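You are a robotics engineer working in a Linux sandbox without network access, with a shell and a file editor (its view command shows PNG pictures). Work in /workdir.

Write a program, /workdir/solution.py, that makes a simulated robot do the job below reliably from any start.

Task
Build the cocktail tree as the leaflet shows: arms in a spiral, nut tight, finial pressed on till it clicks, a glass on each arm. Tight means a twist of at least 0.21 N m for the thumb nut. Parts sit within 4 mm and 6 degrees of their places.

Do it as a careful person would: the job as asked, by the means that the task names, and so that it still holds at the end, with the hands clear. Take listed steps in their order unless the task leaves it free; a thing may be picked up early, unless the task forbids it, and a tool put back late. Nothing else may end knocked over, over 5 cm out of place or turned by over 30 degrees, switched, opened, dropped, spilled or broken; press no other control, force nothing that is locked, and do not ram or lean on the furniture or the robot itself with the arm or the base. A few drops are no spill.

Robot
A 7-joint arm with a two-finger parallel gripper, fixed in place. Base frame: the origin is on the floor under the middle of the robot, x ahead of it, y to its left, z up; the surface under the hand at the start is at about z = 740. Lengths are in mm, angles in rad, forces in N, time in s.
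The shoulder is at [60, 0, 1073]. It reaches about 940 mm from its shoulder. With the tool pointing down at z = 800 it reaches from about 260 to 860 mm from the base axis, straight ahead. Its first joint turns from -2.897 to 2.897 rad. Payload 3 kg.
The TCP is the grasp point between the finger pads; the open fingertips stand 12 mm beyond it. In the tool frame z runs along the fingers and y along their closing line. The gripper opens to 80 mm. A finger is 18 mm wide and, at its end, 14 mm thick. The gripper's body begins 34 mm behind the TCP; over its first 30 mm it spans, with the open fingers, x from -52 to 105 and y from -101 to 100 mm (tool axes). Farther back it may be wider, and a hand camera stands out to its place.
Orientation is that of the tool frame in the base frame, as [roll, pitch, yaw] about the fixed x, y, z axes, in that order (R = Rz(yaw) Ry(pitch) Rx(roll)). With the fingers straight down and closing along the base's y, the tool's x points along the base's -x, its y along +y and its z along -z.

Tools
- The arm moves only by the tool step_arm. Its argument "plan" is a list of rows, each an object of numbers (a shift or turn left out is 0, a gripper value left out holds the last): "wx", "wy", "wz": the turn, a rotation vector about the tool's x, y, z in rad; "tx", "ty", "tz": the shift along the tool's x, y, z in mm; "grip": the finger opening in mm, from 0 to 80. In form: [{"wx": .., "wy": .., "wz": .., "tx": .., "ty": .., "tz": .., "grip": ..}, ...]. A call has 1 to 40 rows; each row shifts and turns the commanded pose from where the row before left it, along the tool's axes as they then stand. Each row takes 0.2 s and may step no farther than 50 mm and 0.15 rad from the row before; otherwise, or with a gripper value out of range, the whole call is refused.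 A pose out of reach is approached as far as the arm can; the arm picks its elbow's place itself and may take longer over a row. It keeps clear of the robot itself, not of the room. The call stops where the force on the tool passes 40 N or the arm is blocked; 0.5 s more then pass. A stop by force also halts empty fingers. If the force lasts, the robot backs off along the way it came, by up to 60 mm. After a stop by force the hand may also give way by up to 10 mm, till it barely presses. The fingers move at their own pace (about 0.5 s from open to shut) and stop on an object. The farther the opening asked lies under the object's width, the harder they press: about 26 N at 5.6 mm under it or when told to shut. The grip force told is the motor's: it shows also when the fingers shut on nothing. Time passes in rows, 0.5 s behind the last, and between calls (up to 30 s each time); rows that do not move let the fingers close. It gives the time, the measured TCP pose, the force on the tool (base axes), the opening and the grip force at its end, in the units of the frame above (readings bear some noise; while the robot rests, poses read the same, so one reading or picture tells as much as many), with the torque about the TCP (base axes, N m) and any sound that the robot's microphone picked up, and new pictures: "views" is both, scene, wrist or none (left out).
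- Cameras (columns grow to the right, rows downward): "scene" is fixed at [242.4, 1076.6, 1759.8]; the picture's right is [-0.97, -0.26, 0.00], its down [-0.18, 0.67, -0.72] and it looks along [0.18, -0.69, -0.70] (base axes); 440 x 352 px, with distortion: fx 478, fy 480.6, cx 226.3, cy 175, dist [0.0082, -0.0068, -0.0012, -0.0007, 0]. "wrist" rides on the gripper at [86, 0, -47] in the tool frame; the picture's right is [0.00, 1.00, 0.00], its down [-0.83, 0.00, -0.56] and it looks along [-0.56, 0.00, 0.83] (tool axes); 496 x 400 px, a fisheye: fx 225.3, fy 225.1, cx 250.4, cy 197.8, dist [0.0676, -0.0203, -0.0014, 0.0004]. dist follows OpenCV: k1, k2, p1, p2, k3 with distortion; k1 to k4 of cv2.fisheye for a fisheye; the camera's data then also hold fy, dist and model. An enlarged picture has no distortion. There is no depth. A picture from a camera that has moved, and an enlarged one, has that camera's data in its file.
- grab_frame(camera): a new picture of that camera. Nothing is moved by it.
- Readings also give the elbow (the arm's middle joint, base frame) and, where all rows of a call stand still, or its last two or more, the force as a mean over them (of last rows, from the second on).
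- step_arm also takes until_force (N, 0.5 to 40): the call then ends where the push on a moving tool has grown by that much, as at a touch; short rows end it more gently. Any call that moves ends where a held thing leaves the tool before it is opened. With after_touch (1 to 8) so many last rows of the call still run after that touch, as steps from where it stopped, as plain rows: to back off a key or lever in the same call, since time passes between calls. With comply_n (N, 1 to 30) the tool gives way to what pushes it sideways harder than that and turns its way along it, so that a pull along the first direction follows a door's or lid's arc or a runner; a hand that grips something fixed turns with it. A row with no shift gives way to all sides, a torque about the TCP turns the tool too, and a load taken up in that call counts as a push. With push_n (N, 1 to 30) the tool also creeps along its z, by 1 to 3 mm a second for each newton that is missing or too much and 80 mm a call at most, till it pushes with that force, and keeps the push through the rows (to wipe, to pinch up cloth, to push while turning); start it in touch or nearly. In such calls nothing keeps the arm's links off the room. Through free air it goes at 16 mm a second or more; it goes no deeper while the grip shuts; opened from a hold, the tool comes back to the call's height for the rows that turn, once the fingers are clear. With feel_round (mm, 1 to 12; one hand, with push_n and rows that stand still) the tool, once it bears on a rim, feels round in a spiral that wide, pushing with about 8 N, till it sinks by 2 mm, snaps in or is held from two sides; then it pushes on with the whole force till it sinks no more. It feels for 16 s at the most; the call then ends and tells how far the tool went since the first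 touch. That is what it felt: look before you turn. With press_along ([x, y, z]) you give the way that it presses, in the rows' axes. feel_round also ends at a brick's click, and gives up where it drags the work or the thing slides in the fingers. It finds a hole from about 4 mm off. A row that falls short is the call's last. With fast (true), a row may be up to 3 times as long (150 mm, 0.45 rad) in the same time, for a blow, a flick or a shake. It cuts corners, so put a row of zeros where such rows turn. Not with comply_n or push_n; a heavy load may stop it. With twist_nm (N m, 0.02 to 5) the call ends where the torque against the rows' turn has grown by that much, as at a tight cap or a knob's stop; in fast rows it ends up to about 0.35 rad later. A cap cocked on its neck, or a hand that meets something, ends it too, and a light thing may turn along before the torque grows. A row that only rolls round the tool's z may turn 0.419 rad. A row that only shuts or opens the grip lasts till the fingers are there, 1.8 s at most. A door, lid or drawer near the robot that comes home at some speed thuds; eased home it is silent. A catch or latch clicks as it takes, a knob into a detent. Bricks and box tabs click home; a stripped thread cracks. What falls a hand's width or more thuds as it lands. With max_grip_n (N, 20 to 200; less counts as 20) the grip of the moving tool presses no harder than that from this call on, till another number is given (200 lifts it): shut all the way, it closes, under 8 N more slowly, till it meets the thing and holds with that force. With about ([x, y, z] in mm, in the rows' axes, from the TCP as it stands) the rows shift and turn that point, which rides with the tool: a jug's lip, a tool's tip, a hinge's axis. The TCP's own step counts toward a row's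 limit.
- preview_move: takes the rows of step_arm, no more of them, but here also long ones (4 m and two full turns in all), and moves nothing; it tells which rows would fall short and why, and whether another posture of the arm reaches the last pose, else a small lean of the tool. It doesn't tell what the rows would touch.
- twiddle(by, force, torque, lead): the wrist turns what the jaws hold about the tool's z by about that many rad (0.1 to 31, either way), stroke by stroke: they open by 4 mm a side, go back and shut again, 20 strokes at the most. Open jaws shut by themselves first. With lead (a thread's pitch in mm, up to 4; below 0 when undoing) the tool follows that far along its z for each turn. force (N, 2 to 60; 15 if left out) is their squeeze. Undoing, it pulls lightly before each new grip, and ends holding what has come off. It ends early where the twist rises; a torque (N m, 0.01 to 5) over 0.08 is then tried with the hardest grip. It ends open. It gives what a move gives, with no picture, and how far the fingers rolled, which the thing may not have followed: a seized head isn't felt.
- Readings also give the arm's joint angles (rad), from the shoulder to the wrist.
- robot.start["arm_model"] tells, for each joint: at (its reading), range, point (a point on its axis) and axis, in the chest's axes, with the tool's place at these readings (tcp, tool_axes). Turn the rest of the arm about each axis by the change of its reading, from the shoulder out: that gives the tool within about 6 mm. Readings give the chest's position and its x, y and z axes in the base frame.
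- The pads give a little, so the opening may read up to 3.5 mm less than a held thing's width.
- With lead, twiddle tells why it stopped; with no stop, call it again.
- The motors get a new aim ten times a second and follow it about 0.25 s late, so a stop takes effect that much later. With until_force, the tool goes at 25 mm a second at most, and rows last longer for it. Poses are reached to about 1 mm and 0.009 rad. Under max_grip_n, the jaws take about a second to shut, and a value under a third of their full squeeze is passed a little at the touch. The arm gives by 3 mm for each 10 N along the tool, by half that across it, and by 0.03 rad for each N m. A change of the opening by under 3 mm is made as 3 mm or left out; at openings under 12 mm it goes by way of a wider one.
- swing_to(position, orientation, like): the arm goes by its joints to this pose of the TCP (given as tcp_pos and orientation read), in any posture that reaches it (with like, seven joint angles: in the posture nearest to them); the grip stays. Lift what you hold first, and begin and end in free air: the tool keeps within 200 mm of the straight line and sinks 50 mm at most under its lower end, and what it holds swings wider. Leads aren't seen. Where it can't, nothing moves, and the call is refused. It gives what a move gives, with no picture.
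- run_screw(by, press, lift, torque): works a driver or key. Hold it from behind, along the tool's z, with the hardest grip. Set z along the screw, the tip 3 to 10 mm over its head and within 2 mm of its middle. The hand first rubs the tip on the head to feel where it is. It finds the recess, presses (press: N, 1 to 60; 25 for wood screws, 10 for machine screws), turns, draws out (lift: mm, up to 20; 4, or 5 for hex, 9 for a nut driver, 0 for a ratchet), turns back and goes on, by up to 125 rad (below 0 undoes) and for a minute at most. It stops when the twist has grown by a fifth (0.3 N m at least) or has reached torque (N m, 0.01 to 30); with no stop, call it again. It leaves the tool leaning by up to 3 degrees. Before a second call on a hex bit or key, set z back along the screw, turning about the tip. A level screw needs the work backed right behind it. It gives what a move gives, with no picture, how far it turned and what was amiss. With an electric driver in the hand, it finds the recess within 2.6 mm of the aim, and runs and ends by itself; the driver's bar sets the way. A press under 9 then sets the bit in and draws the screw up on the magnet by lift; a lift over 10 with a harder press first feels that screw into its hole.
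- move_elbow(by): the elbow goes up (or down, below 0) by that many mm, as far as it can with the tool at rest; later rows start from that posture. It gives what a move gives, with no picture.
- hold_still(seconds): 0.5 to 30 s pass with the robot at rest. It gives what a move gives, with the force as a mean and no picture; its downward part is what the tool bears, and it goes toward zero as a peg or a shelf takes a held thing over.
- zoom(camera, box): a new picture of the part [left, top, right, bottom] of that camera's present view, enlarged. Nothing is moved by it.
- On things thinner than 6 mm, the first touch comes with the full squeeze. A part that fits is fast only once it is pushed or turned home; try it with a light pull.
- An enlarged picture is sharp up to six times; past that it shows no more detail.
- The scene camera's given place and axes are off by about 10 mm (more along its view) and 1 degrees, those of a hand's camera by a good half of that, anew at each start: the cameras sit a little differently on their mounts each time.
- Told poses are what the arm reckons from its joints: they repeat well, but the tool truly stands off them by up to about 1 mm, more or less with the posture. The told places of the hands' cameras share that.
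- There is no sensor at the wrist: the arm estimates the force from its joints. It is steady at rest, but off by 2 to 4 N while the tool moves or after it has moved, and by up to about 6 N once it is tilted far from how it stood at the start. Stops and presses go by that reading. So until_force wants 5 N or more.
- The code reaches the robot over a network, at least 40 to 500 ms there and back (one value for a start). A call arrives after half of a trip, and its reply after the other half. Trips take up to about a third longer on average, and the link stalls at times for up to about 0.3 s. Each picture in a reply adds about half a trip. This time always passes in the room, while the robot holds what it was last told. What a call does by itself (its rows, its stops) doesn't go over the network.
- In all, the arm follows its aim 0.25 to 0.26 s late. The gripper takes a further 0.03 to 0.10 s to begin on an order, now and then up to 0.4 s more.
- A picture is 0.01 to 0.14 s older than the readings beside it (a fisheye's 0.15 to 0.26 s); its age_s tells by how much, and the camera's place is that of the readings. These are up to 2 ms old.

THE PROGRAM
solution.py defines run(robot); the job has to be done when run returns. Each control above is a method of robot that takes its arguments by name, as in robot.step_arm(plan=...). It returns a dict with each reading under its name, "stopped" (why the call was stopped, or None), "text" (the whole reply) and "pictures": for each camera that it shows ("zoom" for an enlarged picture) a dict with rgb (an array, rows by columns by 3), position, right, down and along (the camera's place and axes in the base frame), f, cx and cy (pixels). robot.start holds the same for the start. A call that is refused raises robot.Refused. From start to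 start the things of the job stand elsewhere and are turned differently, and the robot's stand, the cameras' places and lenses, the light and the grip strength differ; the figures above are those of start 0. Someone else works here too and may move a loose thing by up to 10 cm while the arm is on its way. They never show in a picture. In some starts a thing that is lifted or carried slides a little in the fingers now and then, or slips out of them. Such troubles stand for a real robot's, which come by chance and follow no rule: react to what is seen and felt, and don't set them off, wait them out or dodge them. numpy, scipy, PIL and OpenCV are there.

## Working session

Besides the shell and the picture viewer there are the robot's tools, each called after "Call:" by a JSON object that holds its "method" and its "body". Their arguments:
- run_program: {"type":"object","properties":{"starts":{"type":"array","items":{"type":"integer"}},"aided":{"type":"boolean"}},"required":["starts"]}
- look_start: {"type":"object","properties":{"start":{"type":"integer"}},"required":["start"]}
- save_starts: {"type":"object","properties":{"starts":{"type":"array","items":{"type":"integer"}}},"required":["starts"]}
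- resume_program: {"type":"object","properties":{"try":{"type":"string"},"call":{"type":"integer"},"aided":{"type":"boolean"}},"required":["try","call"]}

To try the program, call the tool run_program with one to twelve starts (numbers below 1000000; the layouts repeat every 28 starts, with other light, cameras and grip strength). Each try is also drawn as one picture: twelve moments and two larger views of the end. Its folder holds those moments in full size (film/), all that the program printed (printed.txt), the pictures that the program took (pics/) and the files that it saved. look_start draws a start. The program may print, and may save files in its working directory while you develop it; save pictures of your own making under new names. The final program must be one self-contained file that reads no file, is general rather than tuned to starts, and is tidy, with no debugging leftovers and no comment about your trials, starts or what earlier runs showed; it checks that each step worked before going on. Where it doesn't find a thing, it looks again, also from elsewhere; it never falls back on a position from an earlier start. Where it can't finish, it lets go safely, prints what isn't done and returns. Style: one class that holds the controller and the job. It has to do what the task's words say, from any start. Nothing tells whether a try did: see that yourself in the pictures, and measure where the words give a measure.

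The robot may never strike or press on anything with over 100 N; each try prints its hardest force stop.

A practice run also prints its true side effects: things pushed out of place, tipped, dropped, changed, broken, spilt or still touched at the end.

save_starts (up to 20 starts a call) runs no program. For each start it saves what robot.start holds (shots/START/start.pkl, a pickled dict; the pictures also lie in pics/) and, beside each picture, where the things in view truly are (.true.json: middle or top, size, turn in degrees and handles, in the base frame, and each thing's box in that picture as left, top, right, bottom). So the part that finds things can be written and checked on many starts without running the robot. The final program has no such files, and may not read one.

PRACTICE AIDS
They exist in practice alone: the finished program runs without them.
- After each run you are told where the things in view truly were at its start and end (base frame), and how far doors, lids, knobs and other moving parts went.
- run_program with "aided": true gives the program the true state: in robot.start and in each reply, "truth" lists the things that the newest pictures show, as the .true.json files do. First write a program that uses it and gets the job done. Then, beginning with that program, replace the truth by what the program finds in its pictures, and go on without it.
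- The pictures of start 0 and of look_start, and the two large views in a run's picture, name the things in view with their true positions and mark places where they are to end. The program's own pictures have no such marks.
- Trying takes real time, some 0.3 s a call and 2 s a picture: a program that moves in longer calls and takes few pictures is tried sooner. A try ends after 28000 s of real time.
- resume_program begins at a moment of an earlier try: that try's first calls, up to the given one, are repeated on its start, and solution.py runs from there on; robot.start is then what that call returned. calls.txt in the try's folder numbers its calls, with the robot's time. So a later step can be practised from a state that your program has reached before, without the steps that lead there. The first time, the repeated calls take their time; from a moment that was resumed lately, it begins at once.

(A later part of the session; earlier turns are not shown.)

```bash
cd /workdir && sed -n 1441,1790p solution.py
```

```text
            shift = (spot - cup) * min(1.0, 170 / apart(spot, cup))
            way = [(cup + share * shift, grasp.tilt * (1 - share * ease)) for share in np.linspace(0.2, 1, 5)]
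            poses = [(hook_place(point, grasp.yaw, tilt), grasp.yaw, tilt) for point, tilt in way]
            track = np.array([[*point, 30.0] for point in np.linspace(cup, cup + shift, 10)])
            clearances = [self.clearance(*pose, 0, columns) for pose in poses]
            merit = min(column_gaps(columns, track).min(), 20, *clearances) + 0.1 * min(clearances[-1], 22)
            options.append((merit, shift, poses))
        _, shift, poses = max(options, key=lambda option: option[0])
        self.close_in(grasp)
        offset = self.aim - grasp.position
        self.follow([(position + offset, *angles) for position, *angles in poses], step=12.0, until_force=15)
        self.move(self.aim - 5 * unit(shift))
        self.rise(160)
        self.take_stock()

    def shift(self, part, grasp):
        """Brings a part that is under the hand to a handier place."""
        if grasp.opening:
            self.grab(part, grasp)
            self.draw_out()
            self.put_down()
        else:
            self.drag(part, grasp)

    def unblock(self, part):
        """Shifts the neighbour that is most in the way of taking a part."""
        options = [(min(self.plan_grasp(other).clearance, self.plan_grasp(part, other).clearance), other)
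                   for other in self.parts if other is not part and apart(other.place, part.place) < 240]
        clearance, other = max(options, key=lambda option: option[0], default=(-np.inf, None))
        if clearance > max(self.plan_grasp(part).clearance + 1, 0):
            self.shift(*self.reach_for(other))

    def take(self, kind):
        """Gets a part of a kind into the hand, first shifting it if it lies awkwardly."""
        for _ in range(6):
            part = self.choose(kind)
            if self.plan_grasp(part).clearance < LEAST_CLEARANCE:
                self.unblock(part)
            part, grasp = self.reach_for(part)
            if not grasp.spare and not part.tipped:
                return self.grab(part, grasp)
            self.shift(part, grasp)
        raise RuntimeError(f"the {kind} cannot be brought to a handy place")

    def make_room(self):
        """Shifts the parts that the growing tree would put out of the hand's reach."""
        for kind in GRIPS:
            turns = [i for i, step in enumerate(STEPS) if step[0] == kind]
            for part, index in zip(self.loose(kind), turns):
                if kind == "finial" and apart(part.place, self.foot) < 260:
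                    part, _ = self.reach_for(part)
                now, later = (max(self.best_grasp(part, self.tree(STEPS[:count]), spare).clearance
                                  for spare in (False, True)) for count in (0, index))
                if later < min(14, now - 1):
                    self.shift(*self.reach_for(part))

    # -------------------------------------------------------- building the tree

    def held_frame(self):
        tool = read_axes(self.reply)
        return self.tcp + tool @ self.held.origin, tool @ self.held.axes

    def look_in_hand(self):
        """Measures how the part sits between the fingers; one that sits badly is to be taken anew."""
        held = self.held
        origin, axes = self.held_frame()
        view = self.look_at_part(held.kind, origin, axes, 12)
        ranges, lever = ([5, 0.8, 6, 0.01, 0.12, 0.015], 50) if held.kind == "arm" else ([3, 0.8, 6, 0.02, 0.12, 0], 20)
        fit = locate([view], OUTLINES[held.kind], origin, axes, ranges, 1.2, lever)
        if fit.share < 0.72:
            wide = locate([view], OUTLINES[held.kind], origin, axes, np.array(ranges) * [3, 1, 3, 1, 3, 1], 1.8, lever)
            fit = wide if wide.share > fit.share + 0.08 else fit
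        if fit.share >= LEAST_SHARE[held.kind]:
            tool = read_axes(self.reply)
            held.origin, held.axes = (fit.origin - self.tcp) @ tool, tool.T @ fit.axes
        low, high = GRIPS[held.kind].leans
        if fit.share < LEAST_SHARE[held.kind] or not low < self.holding_pose(self.foot, 0.0)[2] < high:
            self.regrip()

    def regrip(self):
        self.held.astray = True
        raise RuntimeError(f"the {self.held.kind} sits badly in the fingers")

    def holding_pose(self, origin, yaw):
        """The hand pose that has the held part upright at a place; an arm takes its turn from yaw too."""
        tilt = np.arctan2(-self.held.axes[0, 2], -self.held.axes[2, 2])
        if self.held.kind == "arm":
            yaw -= wrap(bearing(hand_axes(0.0, tilt) @ self.held.axes[:, 0]) - PI)
        return origin - hand_axes(yaw, tilt) @ self.held.origin, yaw, tilt

    def align(self, origin, yaw):
        """Brings the held part upright to a place close by."""
        self.settle(*self.holding_pose(origin, yaw), self.held.origin)

    def sink(self, z, force):
        """Lowers the held part to a height or a touch; gives how far above that height it is."""
        self.lower_to(self.aim[2] + z - self.held_frame()[0][2], force)
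        self.check_hold()
        return self.held_frame()[0][2] - z

    def threaded(self, z, force):
        """Lowers the held part along the pole, and gives the height at which it is then seen."""
        self.sink(z, force)
        self.look_in_hand()
        return self.held_frame()[0][2]

    def over_stud(self, yaw):
        """Measures the stud's place with the hand turned as it will be there, and brings the part over it."""
        position, turned, tilt = self.holding_pose(self.foot + (STUD_TOP + 28) * UP, yaw)
        self.bring_camera(self.foot, 15, position[2], turned, tilt)
        view = self.look_closely((self.foot + STUD_TOP * UP, 16))
        fit = locate([view], stud_outline, self.foot, LEVEL, [6, 6, 0.2, 0, 0, 0], 0.4)
        if fit.share < 0.58:
            self.refind_tree()
            raise RuntimeError("the stud is not where it was")
        self.foot = at_height(fit.origin, TABLE)
        self.at_tree = True
        self.move(*self.holding_pose(self.foot + (STUD_TOP + 28) * UP, yaw))
        self.check_hold()
        self.look_in_hand()
        self.align(self.foot + (STUD_TOP + 4) * UP, yaw)

    def let_go(self, opening):
        self.release(opening)
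        self.rise(60)

    def fit_arm(self, seat):
        yaw = workable(seat.angle + PI, self.foot)
        self.over_stud(yaw)
        if self.threaded(TABLE + STUD_FOOT + 3, 8.0) > TABLE + STUD_FOOT + 12:
            raise RuntimeError("the arm's hub caught on the stud")
        self.align(self.foot + (STUD_FOOT + 3) * UP, yaw)
        if self.threaded(max(TABLE + HEX_TOP - 7, seat.place[2] + 1), 10.0) > TABLE + HEX_TOP - 1.5:
            raise RuntimeError("the arm's hub caught on the pole")
        for _ in range(3):
            if self.sink(min(seat.place[2] + 0.5, self.held_frame()[0][2]), 12.0) < 4:
                break
            self.look_in_hand()
            self.align(at_height(self.foot, self.held_frame()[0][2] + 1), yaw)
        self.let_go(GRIPS["arm"].opening)

    def fit_spacer(self, _seat):
        """Threads the spacer on until the stud is close under the hand's body, and lets it slide down the pole."""
        self.over_stud(bearing(self.foot - SHOULDER))
        self.lower_to(TABLE + STUD_TOP - 29.5, 10.0)
        self.check_hold()
        if self.held_frame()[0][2] > TABLE + STUD_FOOT + 3:
            raise RuntimeError("the spacer caught on the stud")
        self.let_go(GRIPS["spacer"].opening)

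    def fit_nut(self, seat):
        self.over_stud(bearing(self.foot - SHOULDER))
        if self.sink(seat.place[2] + 4, 7.0) > 9:
            raise RuntimeError("the nut caught on the stud")
        self.let_go(GRIPS["nut"].opening)

    def tighten(self, seat, nut):
        """Runs the nut down the stud until it stands the twist, and sees that it is home."""
        grip, yaw = GRIPS["nut"], bearing(self.foot - SHOULDER)
        position = at_height(nut.origin, max(nut.origin[2], seat.place[2]) + grip.height)
        self.travel(position + 60 * UP, yaw, 0.0, grip=grip.opening)
        self.settle(position, yaw, 0.0)
        for _ in range(4):
            stopped = self.call("twiddle", by=17, force=15, torque=NUT_TORQUE, lead=THREAD_PITCH)["stopped"]
            self.adopt_pose()
            if stopped:
                break
        self.move(at_height(self.aim, seat.place[2] + grip.height))
        tight = any(self.twist_stood() >= NUT_TIGHT for _ in range(3))
        self.let_go(grip.opening)
        nut = self.find_on_tree(seat)
        if not tight or nut is None or nut.origin[2] > seat.place[2] + 3:
            raise RuntimeError("the nut is not tight yet")

    def twist_stood(self):
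        """The twist that the nut stands under the hardest grip, told against the open hand's readings."""
        def torque():
            self.follow([(self.aim, self.yaw - 0.025, 0.0)] * 4)
            return self.reply["moment"][2]

        self.set_grip(GRIPS["nut"].opening)
        free = np.mean([torque() for _ in range(3)])
        self.set_grip(0)
        return np.mean([torque() for _ in range(6)]) - free

    def roomiest_yaw(self, origin, opening, columns):
        """The yaw at which the hand is clearest of the columns while it has its part at a place."""
        def room(yaw):
            return self.clearance(*self.holding_pose(origin, yaw), opening, columns)

        yaw = max(workable(ALL_ROUND, origin), key=lambda yaw: min(room(yaw), 22) - abs(yaw - self.yaw))
        if room(yaw) < LEAST_CLEARANCE / 2:
            self.regrip()
        return yaw

    def fit_finial(self, seat):
        """Sets the finial's neck on the stud, feeling about if it catches, and presses it down."""
        home, opening = seat.place[2] + BALL_RADIUS, GRIPS["finial"].opening
        above = self.foot + (STUD_TOP + NECK_END) * UP
        arms = np.vstack([columns_of(self.seat("arm", tier)) for tier in range(TIERS)])
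        yaw = self.roomiest_yaw(at_height(self.foot, home), opening, arms)
        self.travel(*self.holding_pose(above + 22 * UP, yaw))
        self.at_tree, self.clicked = True, False
        for ahead, aside in ((0, 0), (1.5, 0), (-1.5, 0), (0, 1.5), (0, -1.5)):
            self.look_in_hand()
            self.align(above + ahead * heading(yaw) + aside * heading(yaw + PI / 2) + 4 * UP, yaw)
            if self.sink(home - 2, 8.0) < 6:
                break
            self.rise(8)
        else:
            self.refind_tree()
            raise RuntimeError("the finial caught on the stud")
        if not self.clicked:
            self.sink(home - 12, 24.0)
        self.let_go(opening)

    def press_home(self, finial):
        """Presses the finial from above with the shut fingertips."""
        yaw, top = bearing(self.foot - SHOULDER), finial.origin + (BALL_RADIUS + 12) * UP
        self.travel(top + 30 * UP, yaw, 0.0, grip=0)
        self.settle(top + 12 * UP, yaw, 0.0)
        self.lower_to(top[2] - 16, 32.0)
        self.rise(50)
        if not self.clicked:
            raise RuntimeError("the finial does not click")

    def fit_glass(self, seat):
        yaw = self.roomiest_yaw(seat.place, 62, self.obstacles())
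        self.travel(*self.holding_pose(seat.place + 62 * UP, yaw))
        view = self.look_closely((seat.place, CUP_RADIUS + 16))
        fit = locate([view], cup_outline, seat.place - CUP_FLOOR * UP, LEVEL, [10, 10, 1.5, 0.02, 0.02, 0], 1.2)
        if fit.share < 0.55:
            self.refind_tree()
            raise RuntimeError("the arm's cup is not where it should be")
        self.first_angle += wrap(bearing(fit.origin - self.foot) - seat.angle)
        floor = fit.origin + CUP_FLOOR * UP
        self.look_in_hand()
        yaw = self.roomiest_yaw(floor, 62, self.obstacles())
        self.travel(*self.holding_pose(floor + 62 * UP, yaw))
        self.at_tree = True
        self.align(floor + 14 * UP, yaw)
        if self.sink(floor[2] - 1.5, 6.0) > 6:
            raise RuntimeError("the glass caught on the cup's rim")
        self.let_go(62)

    def find_on_tree(self, seat):
        """Looks for a part on its seat, from several sides if need be; gives its fit, or None."""
        origin = seat.place + {"finial": BALL_RADIUS, "nut": 4.0, "arm": 1.5}.get(seat.kind, 0.0) * UP
        axes = turn(seat.angle * UP)
        spin, lever = {"arm": (0.11, 50), "nut": (0.27, 15)}.get(seat.kind, (0, 25))
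        for aside in (None, 0.0, 1.2, -1.2):
            if aside is not None:
                self.bring_camera(seat.place, 70, TABLE + STUD_TOP + 65, bearing(self.foot - SHOULDER) + aside, 0.0)
            view = self.look_at_part(seat.kind, origin, axes, 10)
            ranges = [2.5, 2.5, 6, 0, 0.1 * (seat.kind == "arm"), spin]
            fit = locate([view], OUTLINES[seat.kind], origin, axes, ranges, 1.3, lever)
            if fit.share > LEAST_SHARE[seat.kind] and np.linalg.norm(fit.origin - origin) < 6.5:
                return fit
        return None

    def do_step(self, kind, tier):
        """Puts a part on the tree, unless an earlier attempt has left it there, and makes it fast."""
        fit = self.find_on_tree(self.seat(kind, tier)) if self.at_tree and self.held is None else None
        if fit is None:
            self.at_tree = False
            if self.held is None:
                self.take(kind)
            getattr(self, f"fit_{kind}")(self.seat(kind, tier))
            fit = self.find_on_tree(self.seat(kind, tier))
        if fit is None:
            self.refind_tree()
            raise RuntimeError(f"the {kind} is not on its seat")
        if kind == "arm":
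            self.first_angle += wrap(bearing(fit.axes[:, 0]) - self.seat(kind, tier).angle)
        elif kind == "nut":
            self.tighten(self.seat(kind, tier), fit)
        elif kind == "finial" and not self.clicked:
            self.press_home(fit)
        self.at_tree = False
        self.built.append((kind, tier))

    # ---------------------------------------------------------------- the job

    def recover(self):
        """Draws the hand up and out of a setback, and looks at the table."""
        self.adopt_pose()
        if self.foot is None:
            return
        stuck = self.fell_short
        load = 0.0 if self.held is None else self.aim[2] - self.held_frame()[0][2] + 10
        clear = TABLE + (STUD_TOP + 45 + load if apart(self.aim, self.foot) < 130 else 180)
        self.rise(max(0.0, clear - self.aim[2]))
        self.check_hold()
        if stuck and self.aim[2] > clear - 25:
            self.unwind(True)
        if self.held is not None and self.held.astray:
            self.at_tree = False
            self.put_down()
        elif self.held is None and self.parts:
            self.take_stock()

    def persist(self, action, *arguments):
        for attempt in range(ATTEMPTS):
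            try:
                if attempt:
                    self.recover()
                return action(*arguments)
            except (RuntimeError, ValueError, self.robot.Refused) as setback:
                reason = setback
                print(f"Setback: {reason}.")
        raise RuntimeError(reason)

    def withdraw(self):
        """Sets down whatever is in the hand and draws the hand back from the table."""
        if self.held is not None:
            self.put_down()
        azimuth = bearing(self.foot - SHOULDER)
        self.travel(at_height(SHOULDER + 380 * heading(azimuth), TABLE + 320), azimuth, 0.0, grip=80)

    def build(self):
        try:
            for action in (self.find_foot, self.calibrate, self.read_hexagon, self.survey, self.make_room):
                self.persist(action)
            for step in STEPS:
                self.persist(self.do_step, *step)
            print("The cocktail tree is built.")
        except RuntimeError as setback:
            missing = [kind if kind in ("nut", "finial") else f"{kind} {tier + 1}"
                       for kind, tier in STEPS if (kind, tier) not in self.built]
            print(f"Stopped, as {setback}. Not done: {', '.join(missing)}.")
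        if self.foot is not None:
            try:
                self.persist(self.recover)
                self.persist(self.withdraw)
            except RuntimeError as setback:
                print(f"The hand could not draw back, as {setback}.")
                if self.held is not None:
                    self.lower_to(TABLE + fingertip_height(self.tilt))
                    self.let_go(self.held.grasp.opening)


def run(robot):
    CocktailTree(robot).build()
```

```bash
cd /workdir && cp solution.py dev/final_b.py && rm -rf dev/src_044 && cp -r src dev/src_044 && python3 -c "import ast;ast.parse(open('solution.py').read())" && df -h . | tail -1
```

```text
/dev/vda        252G  6.0G   76G   8% /
```

Call:
{"method": "run_program", "body": {"starts": [2812,2813,2814,2815,2816,2817,2818,2819,2820,2821,2822,2823]}}

```text
start 2812: the program ran to its end; ended at 987 s after 468 calls; force stops 0; side effects: none; picture: runs/044_start2812/film.png
truly, at the start (base frame, mm): tree arm middle [719.0, -16.0, 746.0], turned -46.0 degrees; banded shooter glass middle [222.0, -526.0, 768.0], turned 45.0 degrees; tree spacer middle [324.0, -207.0, 747.0], turned 59.0 degrees; tree arm middle [644.0, -70.0, 746.0], turned -49.0 degrees; banded shooter glass middle [132.0, -653.0, 768.0], turned 42.0 degrees; tree spacer middle [34.0, -333.0, 747.0], turned 113.0 degrees; tree arm middle [465.0, -185.0, 746.0], turned -1.0 degrees; banded shooter glass middle [98.0, -433.0, 768.0], turned 60.0 degrees; tree spacer middle [224.0, -601.0, 747.0], turned 38.0 degrees; tree arm middle [833.0, -30.0, 746.0], turned -80.0 degrees; banded shooter glass middle [303.0, -507.0, 768.0], turned -115.0 degrees; tree spacer middle [277.0, -411.0, 747.0], turned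 2.0 degrees; tree arm middle [809.0, -233.0, 746.0], turned -15.0 degrees; banded shooter glass middle [303.0, -608.0, 768.0], turned -121.0 degrees; tree spacer middle [93.0, -522.0, 747.0], turned -167.0 degrees; tree arm middle [616.0, -252.0, 746.0], turned -32.0 degrees
truly, at the end (base frame, mm): tree arm middle [486.0, -353.0, 854.0], turned -31.0 degrees; banded shooter glass middle [441.0, -418.0, 853.0], turned 60.0 degrees; tree spacer middle [442.0, -326.0, 789.0], turned 47.0 degrees; tree arm middle [442.0, -377.0, 828.0], turned -91.0 degrees; banded shooter glass middle [443.0, -236.0, 931.0], turned -108.0 degrees; tree spacer middle [442.0, -327.0, 893.0], turned 176.0 degrees; tree arm middle [398.0, -302.0, 776.0], turned 150.0 degrees; banded shooter glass middle [522.0, -284.0, 905.0], turned 120.0 degrees; tree spacer middle [442.0, -326.0, 841.0], turned 133.0 degrees; tree arm middle [443.0, -276.0, 906.0], turned 89.0 degrees; banded shooter glass middle [364.0, -282.0, 801.0], turned 124.0 degrees; tree spacer middle [442.0, -327.0, 815.0], turned 67.0 degrees; tree arm middle [486.0, -303.0, 880.0], turned 29.0 degrees; banded shooter glass middle [519.0, -374.0, 879.0], turned -46.0 degrees; tree spacer middle [442.0, -327.0, 867.0], turned 105.0 degrees; tree arm middle [398.0, -352.0, 802.0], turned -150.0 degrees
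The cocktail tree is built.

start 2813: the program ran to its end; ended at 1342 s after 692 calls; force stops 0; side effects: none; picture: runs/044_start2813/film.png
truly, at the start (base frame, mm): tree arm middle [549.0, 509.0, 746.0], turned 9.0 degrees; banded shooter glass middle [219.0, -282.0, 768.0], turned -177.0 degrees; tree spacer middle [289.0, -246.0, 747.0], turned 44.0 degrees; tree arm middle [452.0, 370.0, 746.0], turned -138.0 degrees; banded shooter glass middle [440.0, -159.0, 768.0], turned -113.0 degrees; tree spacer middle [293.0, 25.0, 747.0], turned -82.0 degrees; tree arm middle [343.0, 202.0, 746.0], turned -42.0 degrees; banded shooter glass middle [570.0, -268.0, 768.0], turned 109.0 degrees; tree spacer middle [394.0, -496.0, 747.0], turned -40.0 degrees; tree arm middle [692.0, 446.0, 746.0], turned -169.0 degrees; banded shooter glass middle [388.0, -387.0, 768.0], turned -132.0 degrees; tree spacer middle [303.0, -352.0, 747.0], turned -141.0 degrees; tree arm middle [505.0, 245.0, 746.0], turned -10.0 degrees; banded shooter glass middle [506.0, -200.0, 768.0], turned -120.0 degrees; tree spacer middle [190.0, -223.0, 747.0], turned 35.0 degrees; tree arm middle [607.0, 178.0, 746.0], turned 31.0 degrees
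truly, at the end (base frame, mm): tree arm middle [438.0, 47.0, 905.0], turned 134.0 degrees; banded shooter glass middle [515.0, 253.0, 768.0], turned 147.0 degrees; tree spacer middle [473.0, 11.0, 789.0], turned 29.0 degrees; tree arm middle [522.0, 24.0, 854.0], turned 14.0 degrees; banded shooter glass middle [385.0, -13.0, 801.0], turned -159.0 degrees; tree arm middle [460.0, -38.0, 802.0], turned -105.0 degrees; banded shooter glass middle [536.0, -54.0, 853.0], turned 138.0 degrees; tree spacer middle [473.0, 11.0, 867.0], turned 81.0 degrees; tree arm middle [487.0, 59.0, 880.0], turned 74.0 degrees; banded shooter glass middle [498.0, 97.0, 905.0], turned 33.0 degrees; tree arm middle [508.0, -25.0, 828.0], turned -46.0 degrees; banded shooter glass middle [449.0, -76.0, 827.0], turned -135.0 degrees; tree spacer middle [473.0, 11.0, 893.0], turned 124.0 degrees; tree arm middle [424.0, -2.0, 776.0], turned -165.0 degrees; banded shooter glass middle [560.0, 33.0, 879.0], turned 13.0 degrees; thumb nut middle [473.0, 11.0, 918.0], turned 160.0 degrees
Setback: the glass caught on the cup's rim.
Setback: the glass caught on the cup's rim.
Setback: the hand met something at the tree.
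Setback: the glass caught on the cup's rim.
Setback: the glass caught on the cup's rim.
Setback: the glass caught on the cup's rim.
Setback: the glass caught on the cup's rim.
Setback: the glass caught on the cup's rim.
Setback: the glass caught on the cup's rim.
Setback: the glass caught on the cup's rim.
Setback: the hand met something at the tree.
Setback: the glass caught on the cup's rim.
Setback: the glass caught on the cup's rim.
Setback: the glass caught on the cup's rim.
Stopped, as the glass caught on the cup's rim. Not done: glass 6.

start 2814: the program ran to its end; ended at 1039 s after 493 calls; force stops 0; side effects: none; picture: runs/044_start2814/film.png
truly, at the start (base frame, mm): tree arm middle [599.0, 433.0, 746.0], turned -84.0 degrees; banded shooter glass middle [397.0, 0.0, 768.0], turned -33.0 degrees; tree spacer middle [420.0, -141.0, 747.0], turned 24.0 degrees; tree arm middle [557.0, 300.0, 746.0], turned -16.0 degrees; banded shooter glass middle [315.0, -312.0, 768.0], turned -12.0 degrees; tree spacer middle [378.0, -435.0, 747.0], turned -80.0 degrees; tree arm middle [496.0, 171.0, 746.0], turned 24.0 degrees; banded shooter glass middle [396.0, -509.0, 768.0], turned -174.0 degrees; tree spacer middle [349.0, -81.0, 747.0], turned -114.0 degrees; tree arm middle [841.0, 334.0, 746.0], turned 69.0 degrees; banded shooter glass middle [612.0, -242.0, 768.0], turned 144.0 degrees; tree spacer middle [350.0, -177.0, 747.0], turned -35.0 degrees; tree arm middle [727.0, 206.0, 746.0], turned -140.0 degrees; banded shooter glass middle [466.0, -184.0, 768.0], turned -153.0 degrees; tree spacer middle [713.0, -374.0, 747.0], turned -75.0 degrees; tree arm middle [674.0, 82.0, 746.0], turned 136.0 degrees
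truly, at the end (base frame, mm): tree arm middle [593.0, 24.0, 880.0], turned 74.0 degrees; banded shooter glass middle [492.0, -48.0, 801.0], turned -47.0 degrees; tree spacer middle [579.0, -24.0, 789.0], turned 34.0 degrees; tree arm middle [628.0, -12.0, 854.0], turned 14.0 degrees; banded shooter glass middle [604.0, 63.0, 905.0], turned 153.0 degrees; tree spacer middle [579.0, -25.0, 893.0], turned 29.0 degrees; tree arm middle [566.0, -73.0, 802.0], turned -105.0 degrees; banded shooter glass middle [516.0, 40.0, 931.0], turned -159.0 degrees; tree spacer middle [579.0, -25.0, 815.0], turned 141.0 degrees; tree arm middle [543.0, 11.0, 906.0], turned 134.0 degrees; banded shooter glass middle [643.0, -89.0, 853.0], turned -171.0 degrees; tree spacer middle [579.0, -24.0, 841.0], turned -174.0 degrees; tree arm middle [614.0, -60.0, 828.0], turned -46.0 degrees; banded shooter glass middle [555.0, -112.0, 827.0], turned -138.0 degrees; tree spacer middle [579.0, -24.0, 867.0], turned -123.0 degrees; tree arm middle [530.0, -38.0, 776.0], turned -165.0 degrees
Setback: the arm slipped out of the fingers.
Setback: the finial sits badly in the fingers.
The cocktail tree is built.

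start 2815: the program ran to its end; ended at 939 s after 452 calls; force stops 0; side effects: none; picture: runs/044_start2815/film.png
truly, at the start (base frame, mm): tree arm middle [277.0, 330.0, 746.0], turned -36.0 degrees; banded shooter glass middle [548.0, 208.0, 768.0], turned 178.0 degrees; tree spacer middle [466.0, 70.0, 747.0], turned -130.0 degrees; tree arm middle [304.0, 604.0, 746.0], turned 6.0 degrees; banded shooter glass middle [596.0, -156.0, 768.0], turned -175.0 degrees; tree spacer middle [364.0, 219.0, 747.0], turned 179.0 degrees; tree arm middle [237.0, 480.0, 746.0], turned 52.0 degrees; banded shooter glass middle [628.0, 91.0, 768.0], turned -108.0 degrees; tree spacer middle [455.0, 4.0, 747.0], turned 105.0 degrees; tree arm middle [338.0, 696.0, 746.0], turned 157.0 degrees; banded shooter glass middle [792.0, 0.0, 768.0], turned 178.0 degrees; tree spacer middle [519.0, -63.0, 747.0], turned 97.0 degrees; tree arm middle [118.0, 704.0, 746.0], turned 134.0 degrees; banded shooter glass middle [728.0, 192.0, 768.0], turned -103.0 degrees; tree spacer middle [512.0, -13.0, 747.0], turned -168.0 degrees; tree arm middle [377.0, 505.0, 746.0], turned 21.0 degrees
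truly, at the end (base frame, mm): tree arm middle [452.0, 298.0, 776.0], turned -120.0 degrees; banded shooter glass middle [431.0, 263.0, 801.0], turned 179.0 degrees; tree spacer middle [477.0, 342.0, 815.0], turned 147.0 degrees; tree arm middle [502.0, 386.0, 854.0], turned 60.0 degrees; banded shooter glass middle [386.0, 342.0, 931.0], turned -146.0 degrees; tree spacer middle [476.0, 342.0, 789.0], turned 143.0 degrees; tree arm middle [527.0, 342.0, 828.0], turned 0.0 degrees; banded shooter glass middle [567.0, 341.0, 853.0], turned 72.0 degrees; tree spacer middle [477.0, 343.0, 841.0], turned -21.0 degrees; tree arm middle [452.0, 386.0, 880.0], turned 119.0 degrees; banded shooter glass middle [433.0, 421.0, 905.0], turned 103.0 degrees; tree spacer middle [477.0, 342.0, 893.0], turned -165.0 degrees; tree arm middle [426.0, 342.0, 906.0], turned 180.0 degrees; banded shooter glass middle [522.0, 264.0, 827.0], turned -43.0 degrees; tree spacer middle [476.0, 342.0, 867.0], turned 110.0 degrees; tree arm middle [502.0, 298.0, 802.0], turned -60.0 degrees
The cocktail tree is built.

start 2816: the program ran to its end; ended at 879 s after 483 calls; force stops 0; side effects: none; picture: runs/044_start2816/film.png
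truly, at the start (base frame, mm): tree arm middle [124.0, 779.0, 746.0], turned -9.0 degrees; banded shooter glass middle [606.0, 254.0, 768.0], turned 29.0 degrees; tree spacer middle [507.0, 54.0, 747.0], turned -103.0 degrees; tree arm middle [113.0, 619.0, 746.0], turned 23.0 degrees; banded shooter glass middle [654.0, 65.0, 768.0], turned 131.0 degrees; tree spacer middle [359.0, 270.0, 747.0], turned -120.0 degrees; tree arm middle [202.0, 486.0, 746.0], turned -2.0 degrees; banded shooter glass middle [507.0, -96.0, 768.0], turned 117.0 degrees; tree spacer middle [309.0, 167.0, 747.0], turned 21.0 degrees; tree arm middle [366.0, 755.0, 746.0], turned 129.0 degrees; banded shooter glass middle [434.0, 254.0, 768.0], turned -142.0 degrees; tree spacer middle [636.0, 191.0, 747.0], turned 171.0 degrees; tree arm middle [202.0, 383.0, 746.0], turned -27.0 degrees; banded shooter glass middle [439.0, 115.0, 768.0], turned 36.0 degrees; tree spacer middle [364.0, 14.0, 747.0], turned -136.0 degrees; tree arm middle [327.0, 592.0, 746.0], turned 178.0 degrees
truly, at the end (base frame, mm): tree arm middle [326.0, 393.0, 905.0], turned 179.0 degrees; banded shooter glass middle [421.0, 313.0, 827.0], turned 44.0 degrees; tree spacer middle [377.0, 392.0, 867.0], turned -158.0 degrees; tree arm middle [402.0, 436.0, 854.0], turned 59.0 degrees; banded shooter glass middle [423.0, 470.0, 879.0], turned -154.0 degrees; tree spacer middle [377.0, 393.0, 789.0], turned 164.0 degrees; tree arm middle [402.0, 348.0, 802.0], turned -61.0 degrees; banded shooter glass middle [287.0, 393.0, 931.0], turned 177.0 degrees; tree spacer middle [377.0, 392.0, 815.0], turned -18.0 degrees; tree arm middle [352.0, 436.0, 880.0], turned 119.0 degrees; banded shooter glass middle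 [333.0, 314.0, 801.0], turned -157.0 degrees; tree spacer middle [376.0, 393.0, 841.0], turned 79.0 degrees; tree arm middle [352.0, 348.0, 776.0], turned -120.0 degrees; banded shooter glass middle [467.0, 392.0, 853.0], turned 51.0 degrees; tree spacer middle [377.0, 392.0, 893.0], turned -100.0 degrees; tree arm middle [428.0, 392.0, 828.0], turned -1.0 degrees
Setback: the arm's hub caught on the pole.
Setback: the spacer is no longer there.
The cocktail tree is built.

start 2817: the program ran to its end; ended at 386 s after 203 calls; force stops 0; side effects: none; picture: runs/044_start2817/film.png
truly, at the start (base frame, mm): tree arm middle [163.0, 692.0, 746.0], turned -165.0 degrees; banded shooter glass middle [731.0, 86.0, 768.0], turned 117.0 degrees; tree spacer middle [507.0, 206.0, 747.0], turned -138.0 degrees; tree arm middle [296.0, 341.0, 746.0], turned 14.0 degrees; banded shooter glass middle [425.0, 178.0, 768.0], turned -4.0 degrees; tree spacer middle [589.0, 22.0, 747.0], turned 8.0 degrees; tree arm middle [196.0, 521.0, 746.0], turned -15.0 degrees; banded shooter glass middle [659.0, -53.0, 768.0], turned -71.0 degrees; tree spacer middle [706.0, 200.0, 747.0], turned 125.0 degrees; tree arm middle [473.0, 776.0, 746.0], turned -175.0 degrees; banded shooter glass middle [521.0, 147.0, 768.0], turned -80.0 degrees; tree spacer middle [492.0, 59.0, 747.0], turned 87.0 degrees; tree arm middle [400.0, 629.0, 746.0], turned 15.0 degrees; banded shooter glass middle [637.0, 160.0, 768.0], turned 10.0 degrees; tree spacer middle [775.0, 170.0, 747.0], turned 152.0 degrees; tree arm middle [397.0, 495.0, 746.0], turned 164.0 degrees
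truly, at the end (base frame, mm): tree arm middle [163.0, 692.0, 746.0], turned -165.0 degrees; banded shooter glass middle [731.0, 86.0, 768.0], turned 117.0 degrees; tree spacer middle [507.0, 206.0, 747.0], turned -138.0 degrees; tree arm middle [502.0, 298.0, 800.0], turned -60.0 degrees; banded shooter glass middle [425.0, 178.0, 768.0], turned -4.0 degrees; tree spacer middle [589.0, 22.0, 747.0], turned 8.0 degrees; tree arm middle [196.0, 521.0, 746.0], turned -15.0 degrees; banded shooter glass middle [659.0, -53.0, 768.0], turned -71.0 degrees; tree spacer middle [477.0, 342.0, 790.0], turned 96.0 degrees; tree arm middle [473.0, 776.0, 746.0], turned -175.0 degrees; banded shooter glass middle [520.0, 145.0, 768.0], turned -82.0 degrees; tree spacer middle [492.0, 59.0, 747.0], turned 87.0 degrees; tree arm middle [400.0, 629.0, 746.0], turned 15.0 degrees; banded shooter glass middle [637.0, 160.0, 768.0], turned 10.0 degrees; tree spacer middle [775.0, 170.0, 747.0], turned 152.0 degrees; tree arm middle [452.0, 298.0, 774.0], turned -120.0 degrees
Setback: the fingers met something on their way in.
Setback: the fingers met something on their way in.
Setback: the fingers met something on their way in.
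Setback: the fingers met something on their way in.
Setback: the fingers met something on their way in.
Setback: the fingers met something on their way in.
Setback: the fingers met something on their way in.
Setback: the fingers met something on their way in.
Setback: the fingers met something on their way in.
Setback: the fingers met something on their way in.
Setback: the fingers met something on their way in.
Setback: the fingers met something on their way in.
Setback: the fingers met something on their way in.
Setback: the hand has no room to take the spacer.
Stopped, as the hand has no room to take the spacer. Not done: spacer 2, arm 3, spacer 3, arm 4, spacer 4, arm 5, spacer 5, arm 6, nut, finial, glass 1, glass 2, glass 3, glass 4, glass 5, glass 6.

start 2818: the program ran to its end; ended at 889 s after 460 calls; force stops 0; side effects: none; picture: runs/044_start2818/film.png
truly, at the start (base frame, mm): tree arm middle [557.0, 389.0, 746.0], turned -5.0 degrees; banded shooter glass middle [394.0, -74.0, 768.0], turned 86.0 degrees; tree spacer middle [315.0, -330.0, 747.0], turned -23.0 degrees; tree arm middle [536.0, 305.0, 746.0], turned -13.0 degrees; banded shooter glass middle [444.0, -312.0, 768.0], turned -174.0 degrees; tree spacer middle [540.0, -212.0, 747.0], turned -150.0 degrees; tree arm middle [511.0, 233.0, 746.0], turned -19.0 degrees; banded shooter glass middle [542.0, -366.0, 768.0], turned -57.0 degrees; tree spacer middle [372.0, -268.0, 747.0], turned -42.0 degrees; tree arm middle [468.0, 115.0, 746.0], turned 147.0 degrees; banded shooter glass middle [674.0, -306.0, 768.0], turned 142.0 degrees; tree spacer middle [336.0, -391.0, 747.0], turned 19.0 degrees; tree arm middle [811.0, 236.0, 746.0], turned -30.0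 degrees; banded shooter glass middle [435.0, -496.0, 768.0], turned 87.0 degrees; tree spacer middle [405.0, -210.0, 747.0], turned 23.0 degrees; tree arm middle [668.0, 162.0, 746.0], turned -97.0 degrees
truly, at the end (base frame, mm): tree arm middle [593.0, 24.0, 880.0], turned 74.0 degrees; banded shooter glass middle [492.0, -48.0, 801.0], turned 71.0 degrees; tree spacer middle [579.0, -24.0, 867.0], turned -161.0 degrees; tree arm middle [628.0, -12.0, 854.0], turned 14.0 degrees; banded shooter glass middle [643.0, -89.0, 853.0], turned -130.0 degrees; tree spacer middle [579.0, -24.0, 789.0], turned -155.0 degrees; tree arm middle [614.0, -60.0, 828.0], turned -46.0 degrees; banded shooter glass middle [666.0, -3.0, 879.0], turned 3.0 degrees; tree spacer middle [579.0, -24.0, 841.0], turned -149.0 degrees; tree arm middle [530.0, -37.0, 776.0], turned -165.0 degrees; banded shooter glass middle [556.0, -111.0, 827.0], turned -158.0 degrees; tree spacer middle [579.0, -25.0, 893.0], turned 118.0 degrees; tree arm middle [544.0, 12.0, 906.0], turned 134.0 degrees; banded shooter glass middle [516.0, 40.0, 931.0], turned 87.0 degrees; tree spacer middle [579.0, -24.0, 815.0], turned -39.0 degrees; tree arm middle [566.0, -73.0, 802.0], turned -105.0 degrees
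The cocktail tree is built.

start 2819: the program ran to its end; ended at 953 s after 465 calls; force stops 0; side effects: ct nut on the floor; picture: runs/044_start2819/film.png
truly, at the start (base frame, mm): tree arm middle [506.0, 558.0, 746.0], turned 170.0 degrees; banded shooter glass middle [444.0, -154.0, 768.0], turned -88.0 degrees; tree spacer middle [445.0, -250.0, 747.0], turned 154.0 degrees; tree arm middle [415.0, 211.0, 746.0], turned -90.0 degrees; banded shooter glass middle [335.0, -86.0, 768.0], turned 169.0 degrees; tree spacer middle [456.0, -80.0, 747.0], turned 132.0 degrees; tree arm middle [440.0, 424.0, 746.0], turned -156.0 degrees; banded shooter glass middle [269.0, -416.0, 768.0], turned -136.0 degrees; tree spacer middle [282.0, -154.0, 747.0], turned 135.0 degrees; tree arm middle [747.0, 418.0, 746.0], turned 152.0 degrees; banded shooter glass middle [354.0, -197.0, 768.0], turned 35.0 degrees; tree spacer middle [359.0, 85.0, 747.0], turned 98.0 degrees; tree arm middle [624.0, 365.0, 746.0], turned 26.0 degrees; banded shooter glass middle [604.0, -349.0, 768.0], turned -154.0 degrees; tree spacer middle [605.0, -242.0, 747.0], turned -122.0 degrees; tree arm middle [646.0, 202.0, 746.0], turned 120.0 degrees
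truly, at the end (base frame, mm): tree arm middle [521.0, 95.0, 879.0], turned 75.0 degrees; banded shooter glass middle [444.0, -154.0, 768.0], turned -88.0 degrees; tree spacer middle [508.0, 46.0, 868.0], turned 26.0 degrees; tree arm middle [460.0, 33.0, 776.0], turned -165.0 degrees; banded shooter glass middle [335.0, -86.0, 768.0], turned 169.0 degrees; tree spacer middle [508.0, 47.0, 789.0], turned 20.0 degrees; tree arm middle [557.0, 59.0, 852.0], turned 15.0 degrees; banded shooter glass middle [269.0, -416.0, 768.0], turned -136.0 degrees; tree spacer middle [509.0, 46.0, 895.0], turned 127.0 degrees; tree arm middle [473.0, 82.0, 902.0], turned 135.0 degrees; banded shooter glass middle [354.0, -197.0, 768.0], turned 35.0 degrees; tree arm middle [544.0, 11.0, 826.0], turned -45.0 degrees; banded shooter glass middle [604.0, -349.0, 768.0], turned -154.0 degrees; tree spacer middle [508.0, 46.0, 841.0], turned 99.0 degrees; tree arm middle [496.0, -3.0, 800.0], turned -104.0 degrees; banded shooter glass middle [539.0, -463.0, 768.0], turned -72.0 degrees
Setback: the arm slipped out of the fingers.
Setback: the nut slipped out of the fingers.
Setback: no nut is in sight.
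Setback: no nut is in sight.
Setback: no nut is in sight.
Setback: no nut is in sight.
Setback: no nut is in sight.
Setback: the hand has no room to take the nut.
Setback: the hand has no room to take the nut.
Setback: the hand has no room to take the nut.
Setback: the hand has no room to take the nut.
Setback: the hand has no room to take the nut.
Setback: the hand has no room to take the nut.
Setback: the hand has no room to take the nut.
Setback: the hand has no room to take the nut.
Stopped, as the hand has no room to take the nut. Not done: nut, finial, glass 1, glass 2, glass 3, glass 4, glass 5, glass 6.

start 2820: the program ran to its end; ended at 1019 s after 540 calls; force stops 0; side effects: none; picture: runs/044_start2820/film.png
truly, at the start (base frame, mm): tree arm middle [759.0, -57.0, 746.0], turned -84.0 degrees; banded shooter glass middle [194.0, -247.0, 768.0], turned 47.0 degrees; tree spacer middle [63.0, -293.0, 747.0], turned 15.0 degrees; tree arm middle [600.0, -65.0, 746.0], turned -50.0 degrees; banded shooter glass middle [133.0, -392.0, 768.0], turned -154.0 degrees; tree spacer middle [239.0, -315.0, 747.0], turned 107.0 degrees; tree arm middle [536.0, -111.0, 746.0], turned -54.0 degrees; banded shooter glass middle [46.0, -438.0, 768.0], turned 37.0 degrees; tree spacer middle [257.0, -239.0, 747.0], turned -97.0 degrees; tree arm middle [823.0, -284.0, 746.0], turned -68.0 degrees; banded shooter glass middle [211.0, -421.0, 768.0], turned 120.0 degrees; tree spacer middle [26.0, -553.0, 747.0], turned -132.0 degrees; tree arm middle [662.0, -219.0, 746.0], turned -58.0 degrees; banded shooter glass middle [-54.0, -497.0, 768.0], turned -122.0 degrees; tree spacer middle [148.0, -524.0, 747.0], turned -130.0 degrees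; tree arm middle [365.0, -159.0, 746.0], turned 172.0 degrees
truly, at the end (base frame, mm): tree arm middle [436.0, -302.0, 880.0], turned 29.0 degrees; banded shooter glass middle [314.0, -372.0, 827.0], turned 62.0 degrees; tree spacer middle [392.0, -327.0, 867.0], turned 76.0 degrees; tree arm middle [436.0, -352.0, 854.0], turned -31.0 degrees; banded shooter glass middle [391.0, -417.0, 853.0], turned -139.0 degrees; tree spacer middle [392.0, -326.0, 789.0], turned 168.0 degrees; tree arm middle [348.0, -352.0, 802.0], turned -150.0 degrees; banded shooter glass middle [469.0, -372.0, 879.0], turned 66.0 degrees; tree spacer middle [392.0, -327.0, 815.0], turned 103.0 degrees; tree arm middle [393.0, -276.0, 905.0], turned 89.0 degrees; banded shooter glass middle [315.0, -282.0, 801.0], turned 75.0 degrees; tree spacer middle [392.0, -327.0, 893.0], turned 46.0 degrees; tree arm middle [392.0, -377.0, 828.0], turned -91.0 degrees; banded shooter glass middle [471.0, -283.0, 905.0], turned -77.0 degrees; tree spacer middle [393.0, -327.0, 841.0], turned 98.0 degrees; tree arm middle [348.0, -302.0, 776.0], turned 150.0 degrees
Setback: the spacer slipped out of the fingers.
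Setback: the arm slipped out of the fingers.
The cocktail tree is built.

start 2821: the program ran to its end; ended at 1025 s after 509 calls; force stops 0; side effects: none; picture: runs/044_start2821/film.png
truly, at the start (base frame, mm): tree arm middle [533.0, 557.0, 746.0], turned -7.0 degrees; banded shooter glass middle [337.0, -181.0, 768.0], turned 46.0 degrees; tree spacer middle [293.0, -106.0, 747.0], turned 43.0 degrees; tree arm middle [505.0, 493.0, 746.0], turned -13.0 degrees; banded shooter glass middle [519.0, -223.0, 768.0], turned -159.0 degrees; tree spacer middle [296.0, 41.0, 747.0], turned -126.0 degrees; tree arm middle [642.0, 283.0, 746.0], turned -8.0 degrees; banded shooter glass middle [428.0, 70.0, 768.0], turned 97.0 degrees; tree spacer middle [688.0, -157.0, 747.0], turned 170.0 degrees; tree arm middle [732.0, 569.0, 746.0], turned 57.0 degrees; banded shooter glass middle [444.0, -26.0, 768.0], turned 54.0 degrees; tree spacer middle [404.0, -81.0, 747.0], turned 65.0 degrees; tree arm middle [416.0, 269.0, 746.0], turned 170.0 degrees; banded shooter glass middle [588.0, -135.0, 768.0], turned -173.0 degrees; tree spacer middle [384.0, 7.0, 747.0], turned 101.0 degrees; tree arm middle [753.0, 400.0, 746.0], turned -146.0 degrees
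truly, at the end (base frame, mm): tree arm middle [558.0, 201.0, 880.0], turned 74.0 degrees; banded shooter glass middle [480.0, 217.0, 931.0], turned 106.0 degrees; tree spacer middle [544.0, 152.0, 893.0], turned -91.0 degrees; tree arm middle [593.0, 165.0, 854.0], turned 14.0 degrees; banded shooter glass middle [569.0, 240.0, 905.0], turned -85.0 degrees; tree spacer middle [543.0, 153.0, 789.0], turned -130.0 degrees; tree arm middle [530.0, 104.0, 802.0], turned -106.0 degrees; banded shooter glass middle [457.0, 130.0, 801.0], turned 67.0 degrees; tree spacer middle [544.0, 152.0, 815.0], turned 156.0 degrees; tree arm middle [508.0, 188.0, 906.0], turned 134.0 degrees; banded shooter glass middle [519.0, 65.0, 827.0], turned -22.0 degrees; tree spacer middle [543.0, 153.0, 867.0], turned -161.0 degrees; tree arm middle [495.0, 139.0, 776.0], turned -165.0 degrees; banded shooter glass middle [608.0, 88.0, 853.0], turned 173.0 degrees; tree spacer middle [544.0, 153.0, 841.0], turned 104.0 degrees; tree arm middle [579.0, 117.0, 828.0], turned -46.0 degrees
Setback: the fingers missed the spacer.
The cocktail tree is built.

start 2822: the program ran to its end; ended at 955 s after 503 calls; force stops 0; side effects: none; picture: runs/044_start2822/film.png
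truly, at the start (base frame, mm): tree arm middle [774.0, -17.0, 746.0], turned -13.0 degrees; banded shooter glass middle [249.0, -706.0, 768.0], turned -135.0 degrees; tree spacer middle [99.0, -355.0, 747.0], turned -137.0 degrees; tree arm middle [607.0, -44.0, 746.0], turned -53.0 degrees; banded shooter glass middle [224.0, -227.0, 768.0], turned -68.0 degrees; tree spacer middle [188.0, -464.0, 747.0], turned -59.0 degrees; tree arm middle [474.0, -140.0, 746.0], turned -135.0 degrees; banded shooter glass middle [76.0, -286.0, 768.0], turned -179.0 degrees; tree spacer middle [144.0, -273.0, 747.0], turned 44.0 degrees; tree arm middle [802.0, -243.0, 746.0], turned -56.0 degrees; banded shooter glass middle [229.0, -382.0, 768.0], turned 152.0 degrees; tree spacer middle [40.0, -617.0, 747.0], turned -139.0 degrees; tree arm middle [679.0, -206.0, 746.0], turned -60.0 degrees; banded shooter glass middle [78.0, -513.0, 768.0], turned -116.0 degrees; tree spacer middle [-20.0, -363.0, 747.0], turned 34.0 degrees; tree arm middle [551.0, -297.0, 746.0], turned -85.0 degrees
truly, at the end (base frame, mm): tree arm middle [436.0, -302.0, 880.0], turned 29.0 degrees; banded shooter glass middle [393.0, -237.0, 931.0], turned -166.0 degrees; tree spacer middle [392.0, -327.0, 841.0], turned 60.0 degrees; tree arm middle [436.0, -353.0, 854.0], turned -31.0 degrees; banded shooter glass middle [314.0, -372.0, 827.0], turned -143.0 degrees; tree spacer middle [393.0, -326.0, 789.0], turned -157.0 degrees; tree arm middle [348.0, -352.0, 802.0], turned -150.0 degrees; banded shooter glass middle [390.0, -418.0, 853.0], turned -164.0 degrees; tree spacer middle [392.0, -327.0, 815.0], turned -168.0 degrees; tree arm middle [393.0, -276.0, 905.0], turned 89.0 degrees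; banded shooter glass middle [314.0, -282.0, 801.0], turned 152.0 degrees; tree spacer middle [392.0, -327.0, 893.0], turned -35.0 degrees; tree arm middle [392.0, -377.0, 828.0], turned -91.0 degrees; banded shooter glass middle [471.0, -283.0, 905.0], turned 49.0 degrees; tree spacer middle [392.0, -326.0, 867.0], turned 95.0 degrees; tree arm middle [348.0, -302.0, 776.0], turned 150.0 degrees
Setback: the nut caught on the stud.
The cocktail tree is built.

start 2823: the program ran to its end; ended at 1067 s after 629 calls; force stops 0; side effects: none; picture: runs/044_start2823/film.png
truly, at the start (base frame, mm): tree arm middle [649.0, 465.0, 746.0], turned -155.0 degrees; banded shooter glass middle [517.0, -478.0, 768.0], turned 1.0 degrees; tree spacer middle [402.0, -276.0, 747.0], turned -28.0 degrees; tree arm middle [532.0, 360.0, 746.0], turned 78.0 degrees; banded shooter glass middle [315.0, -255.0, 768.0], turned -50.0 degrees; tree spacer middle [379.0, -149.0, 747.0], turned 179.0 degrees; tree arm middle [432.0, 182.0, 746.0], turned 130.0 degrees; banded shooter glass middle [530.0, -280.0, 768.0], turned -39.0 degrees; tree spacer middle [391.0, -95.0, 747.0], turned -149.0 degrees; tree arm middle [788.0, 350.0, 746.0], turned 20.0 degrees; banded shooter glass middle [603.0, -317.0, 768.0], turned 0.0 degrees; tree spacer middle [556.0, -371.0, 747.0], turned 82.0 degrees; tree arm middle [705.0, 265.0, 746.0], turned -34.0 degrees; banded shooter glass middle [405.0, -409.0, 768.0], turned 155.0 degrees; tree spacer middle [440.0, -233.0, 747.0], turned -43.0 degrees; tree arm middle [651.0, 136.0, 746.0], turned -7.0 degrees
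truly, at the end (base frame, mm): tree arm middle [557.0, -12.0, 854.0], turned 14.0 degrees; banded shooter glass middle [446.0, 41.0, 931.0], turned 1.0 degrees; tree spacer middle [508.0, -24.0, 841.0], turned 118.0 degrees; tree arm middle [496.0, -74.0, 802.0], turned -105.0 degrees; banded shooter glass middle [485.0, -112.0, 827.0], turned -50.0 degrees; tree spacer middle [509.0, -25.0, 815.0], turned 159.0 degrees; tree arm middle [460.0, -38.0, 776.0], turned -165.0 degrees; banded shooter glass middle [422.0, -48.0, 801.0], turned 96.0 degrees; tree spacer middle [509.0, -24.0, 789.0], turned 132.0 degrees; tree arm middle [473.0, 11.0, 905.0], turned 134.0 degrees; banded shooter glass middle [572.0, -89.0, 853.0], turned 45.0 degrees; tree spacer middle [508.0, -25.0, 867.0], turned 167.0 degrees; tree arm middle [544.0, -60.0, 828.0], turned -46.0 degrees; banded shooter glass middle [597.0, -2.0, 879.0], turned -161.0 degrees; tree spacer middle [508.0, -25.0, 893.0], turned -153.0 degrees; tree arm middle [522.0, 24.0, 880.0], turned 74.0 degrees
Setback: the fingers missed the spacer.
Setback: the fingers met something on their way in.
Setback: the finial caught on the stud.
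Setback: the finial caught on the stud.
Setback: the finial caught on the stud.
Setback: the finial caught on the stud.
The cocktail tree is built.
```

```bash
cd /workdir; cat dev/lg.sh; ls runs/044_start2813; grep -n "" runs/044_start2813/calls.txt | sed -n '440,500p' | cut -c1-220
```

```text
#!/bin/bash
# lg.sh run from to
awk -v a=$2 -v b=$3 '{n=($1=="=="||$1==">>"||$1=="fit")?$2:$1; if(n+0>=a&&n+0<=b)print}' /workdir/runs/$1/log.txt | cut -c1-${4:-230}
calls.txt
film
film.png
pics
printed.txt
solution.py
440:440 954.1 s grab_frame
441:441 956.2 s step_arm
442:442 956.5 s zoom
443:443 957.8 s step_arm
444:444 960.4 s step_arm
445:445 961.4 s step_arm
446:446 963.1 s step_arm
447:447 967.0 s step_arm
448:448 967.2 s zoom
449:449 967.7 s zoom
450:450 969.4 s step_arm
451:451 972.2 s step_arm
452:452 973.9 s step_arm
453:453 975.1 s step_arm
454:454 976.2 s step_arm
455:455 976.6 s zoom
456:456 981.0 s step_arm
457:457 981.4 s grab_frame
458:458 983.5 s step_arm
459:459 983.9 s zoom
460:460 985.5 s step_arm
461:461 988.1 s step_arm
462:462 989.1 s step_arm
463:463 990.8 s step_arm
464:464 998.3 s step_arm
465:465 1000.5 s move_elbow
466:466 1000.8 s zoom
467:467 1001.3 s zoom
468:468 1002.9 s step_arm
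469:469 1005.7 s step_arm
470:470 1006.8 s step_arm
471:471 1007.8 s step_arm
472:472 1009.7 s step_arm
473:473 1011.1 s step_arm
474:474 1012.3 s step_arm
475:475 1012.6 s zoom
476:476 1017.6 s step_arm
477:477 1019.5 s move_elbow
478:478 1019.8 s grab_frame
479:479 1022.0 s step_arm
480:480 1022.3 s zoom
481:481 1023.6 s step_arm
482:482 1026.2 s step_arm
483:483 1027.2 s step_arm
484:484 1028.9 s step_arm
485:485 1034.7 s step_arm
486:486 1035.9 s move_elbow
487:487 1036.2 s zoom
488:488 1036.7 s zoom
489:489 1038.0 s move_elbow
490:490 1039.4 s step_arm
491:491 1040.5 s move_elbow
492:492 1043.2 s step_arm
493:493 1044.6 s step_arm
494:494 1046.0 s step_arm
495:495 1047.2 s move_elbow
496:496 1048.9 s step_arm
497:497 1051.0 s move_elbow
498:498 1054.9 s step_arm
499:499 1056.0 s move_elbow
500:500 1056.2 s zoom
```

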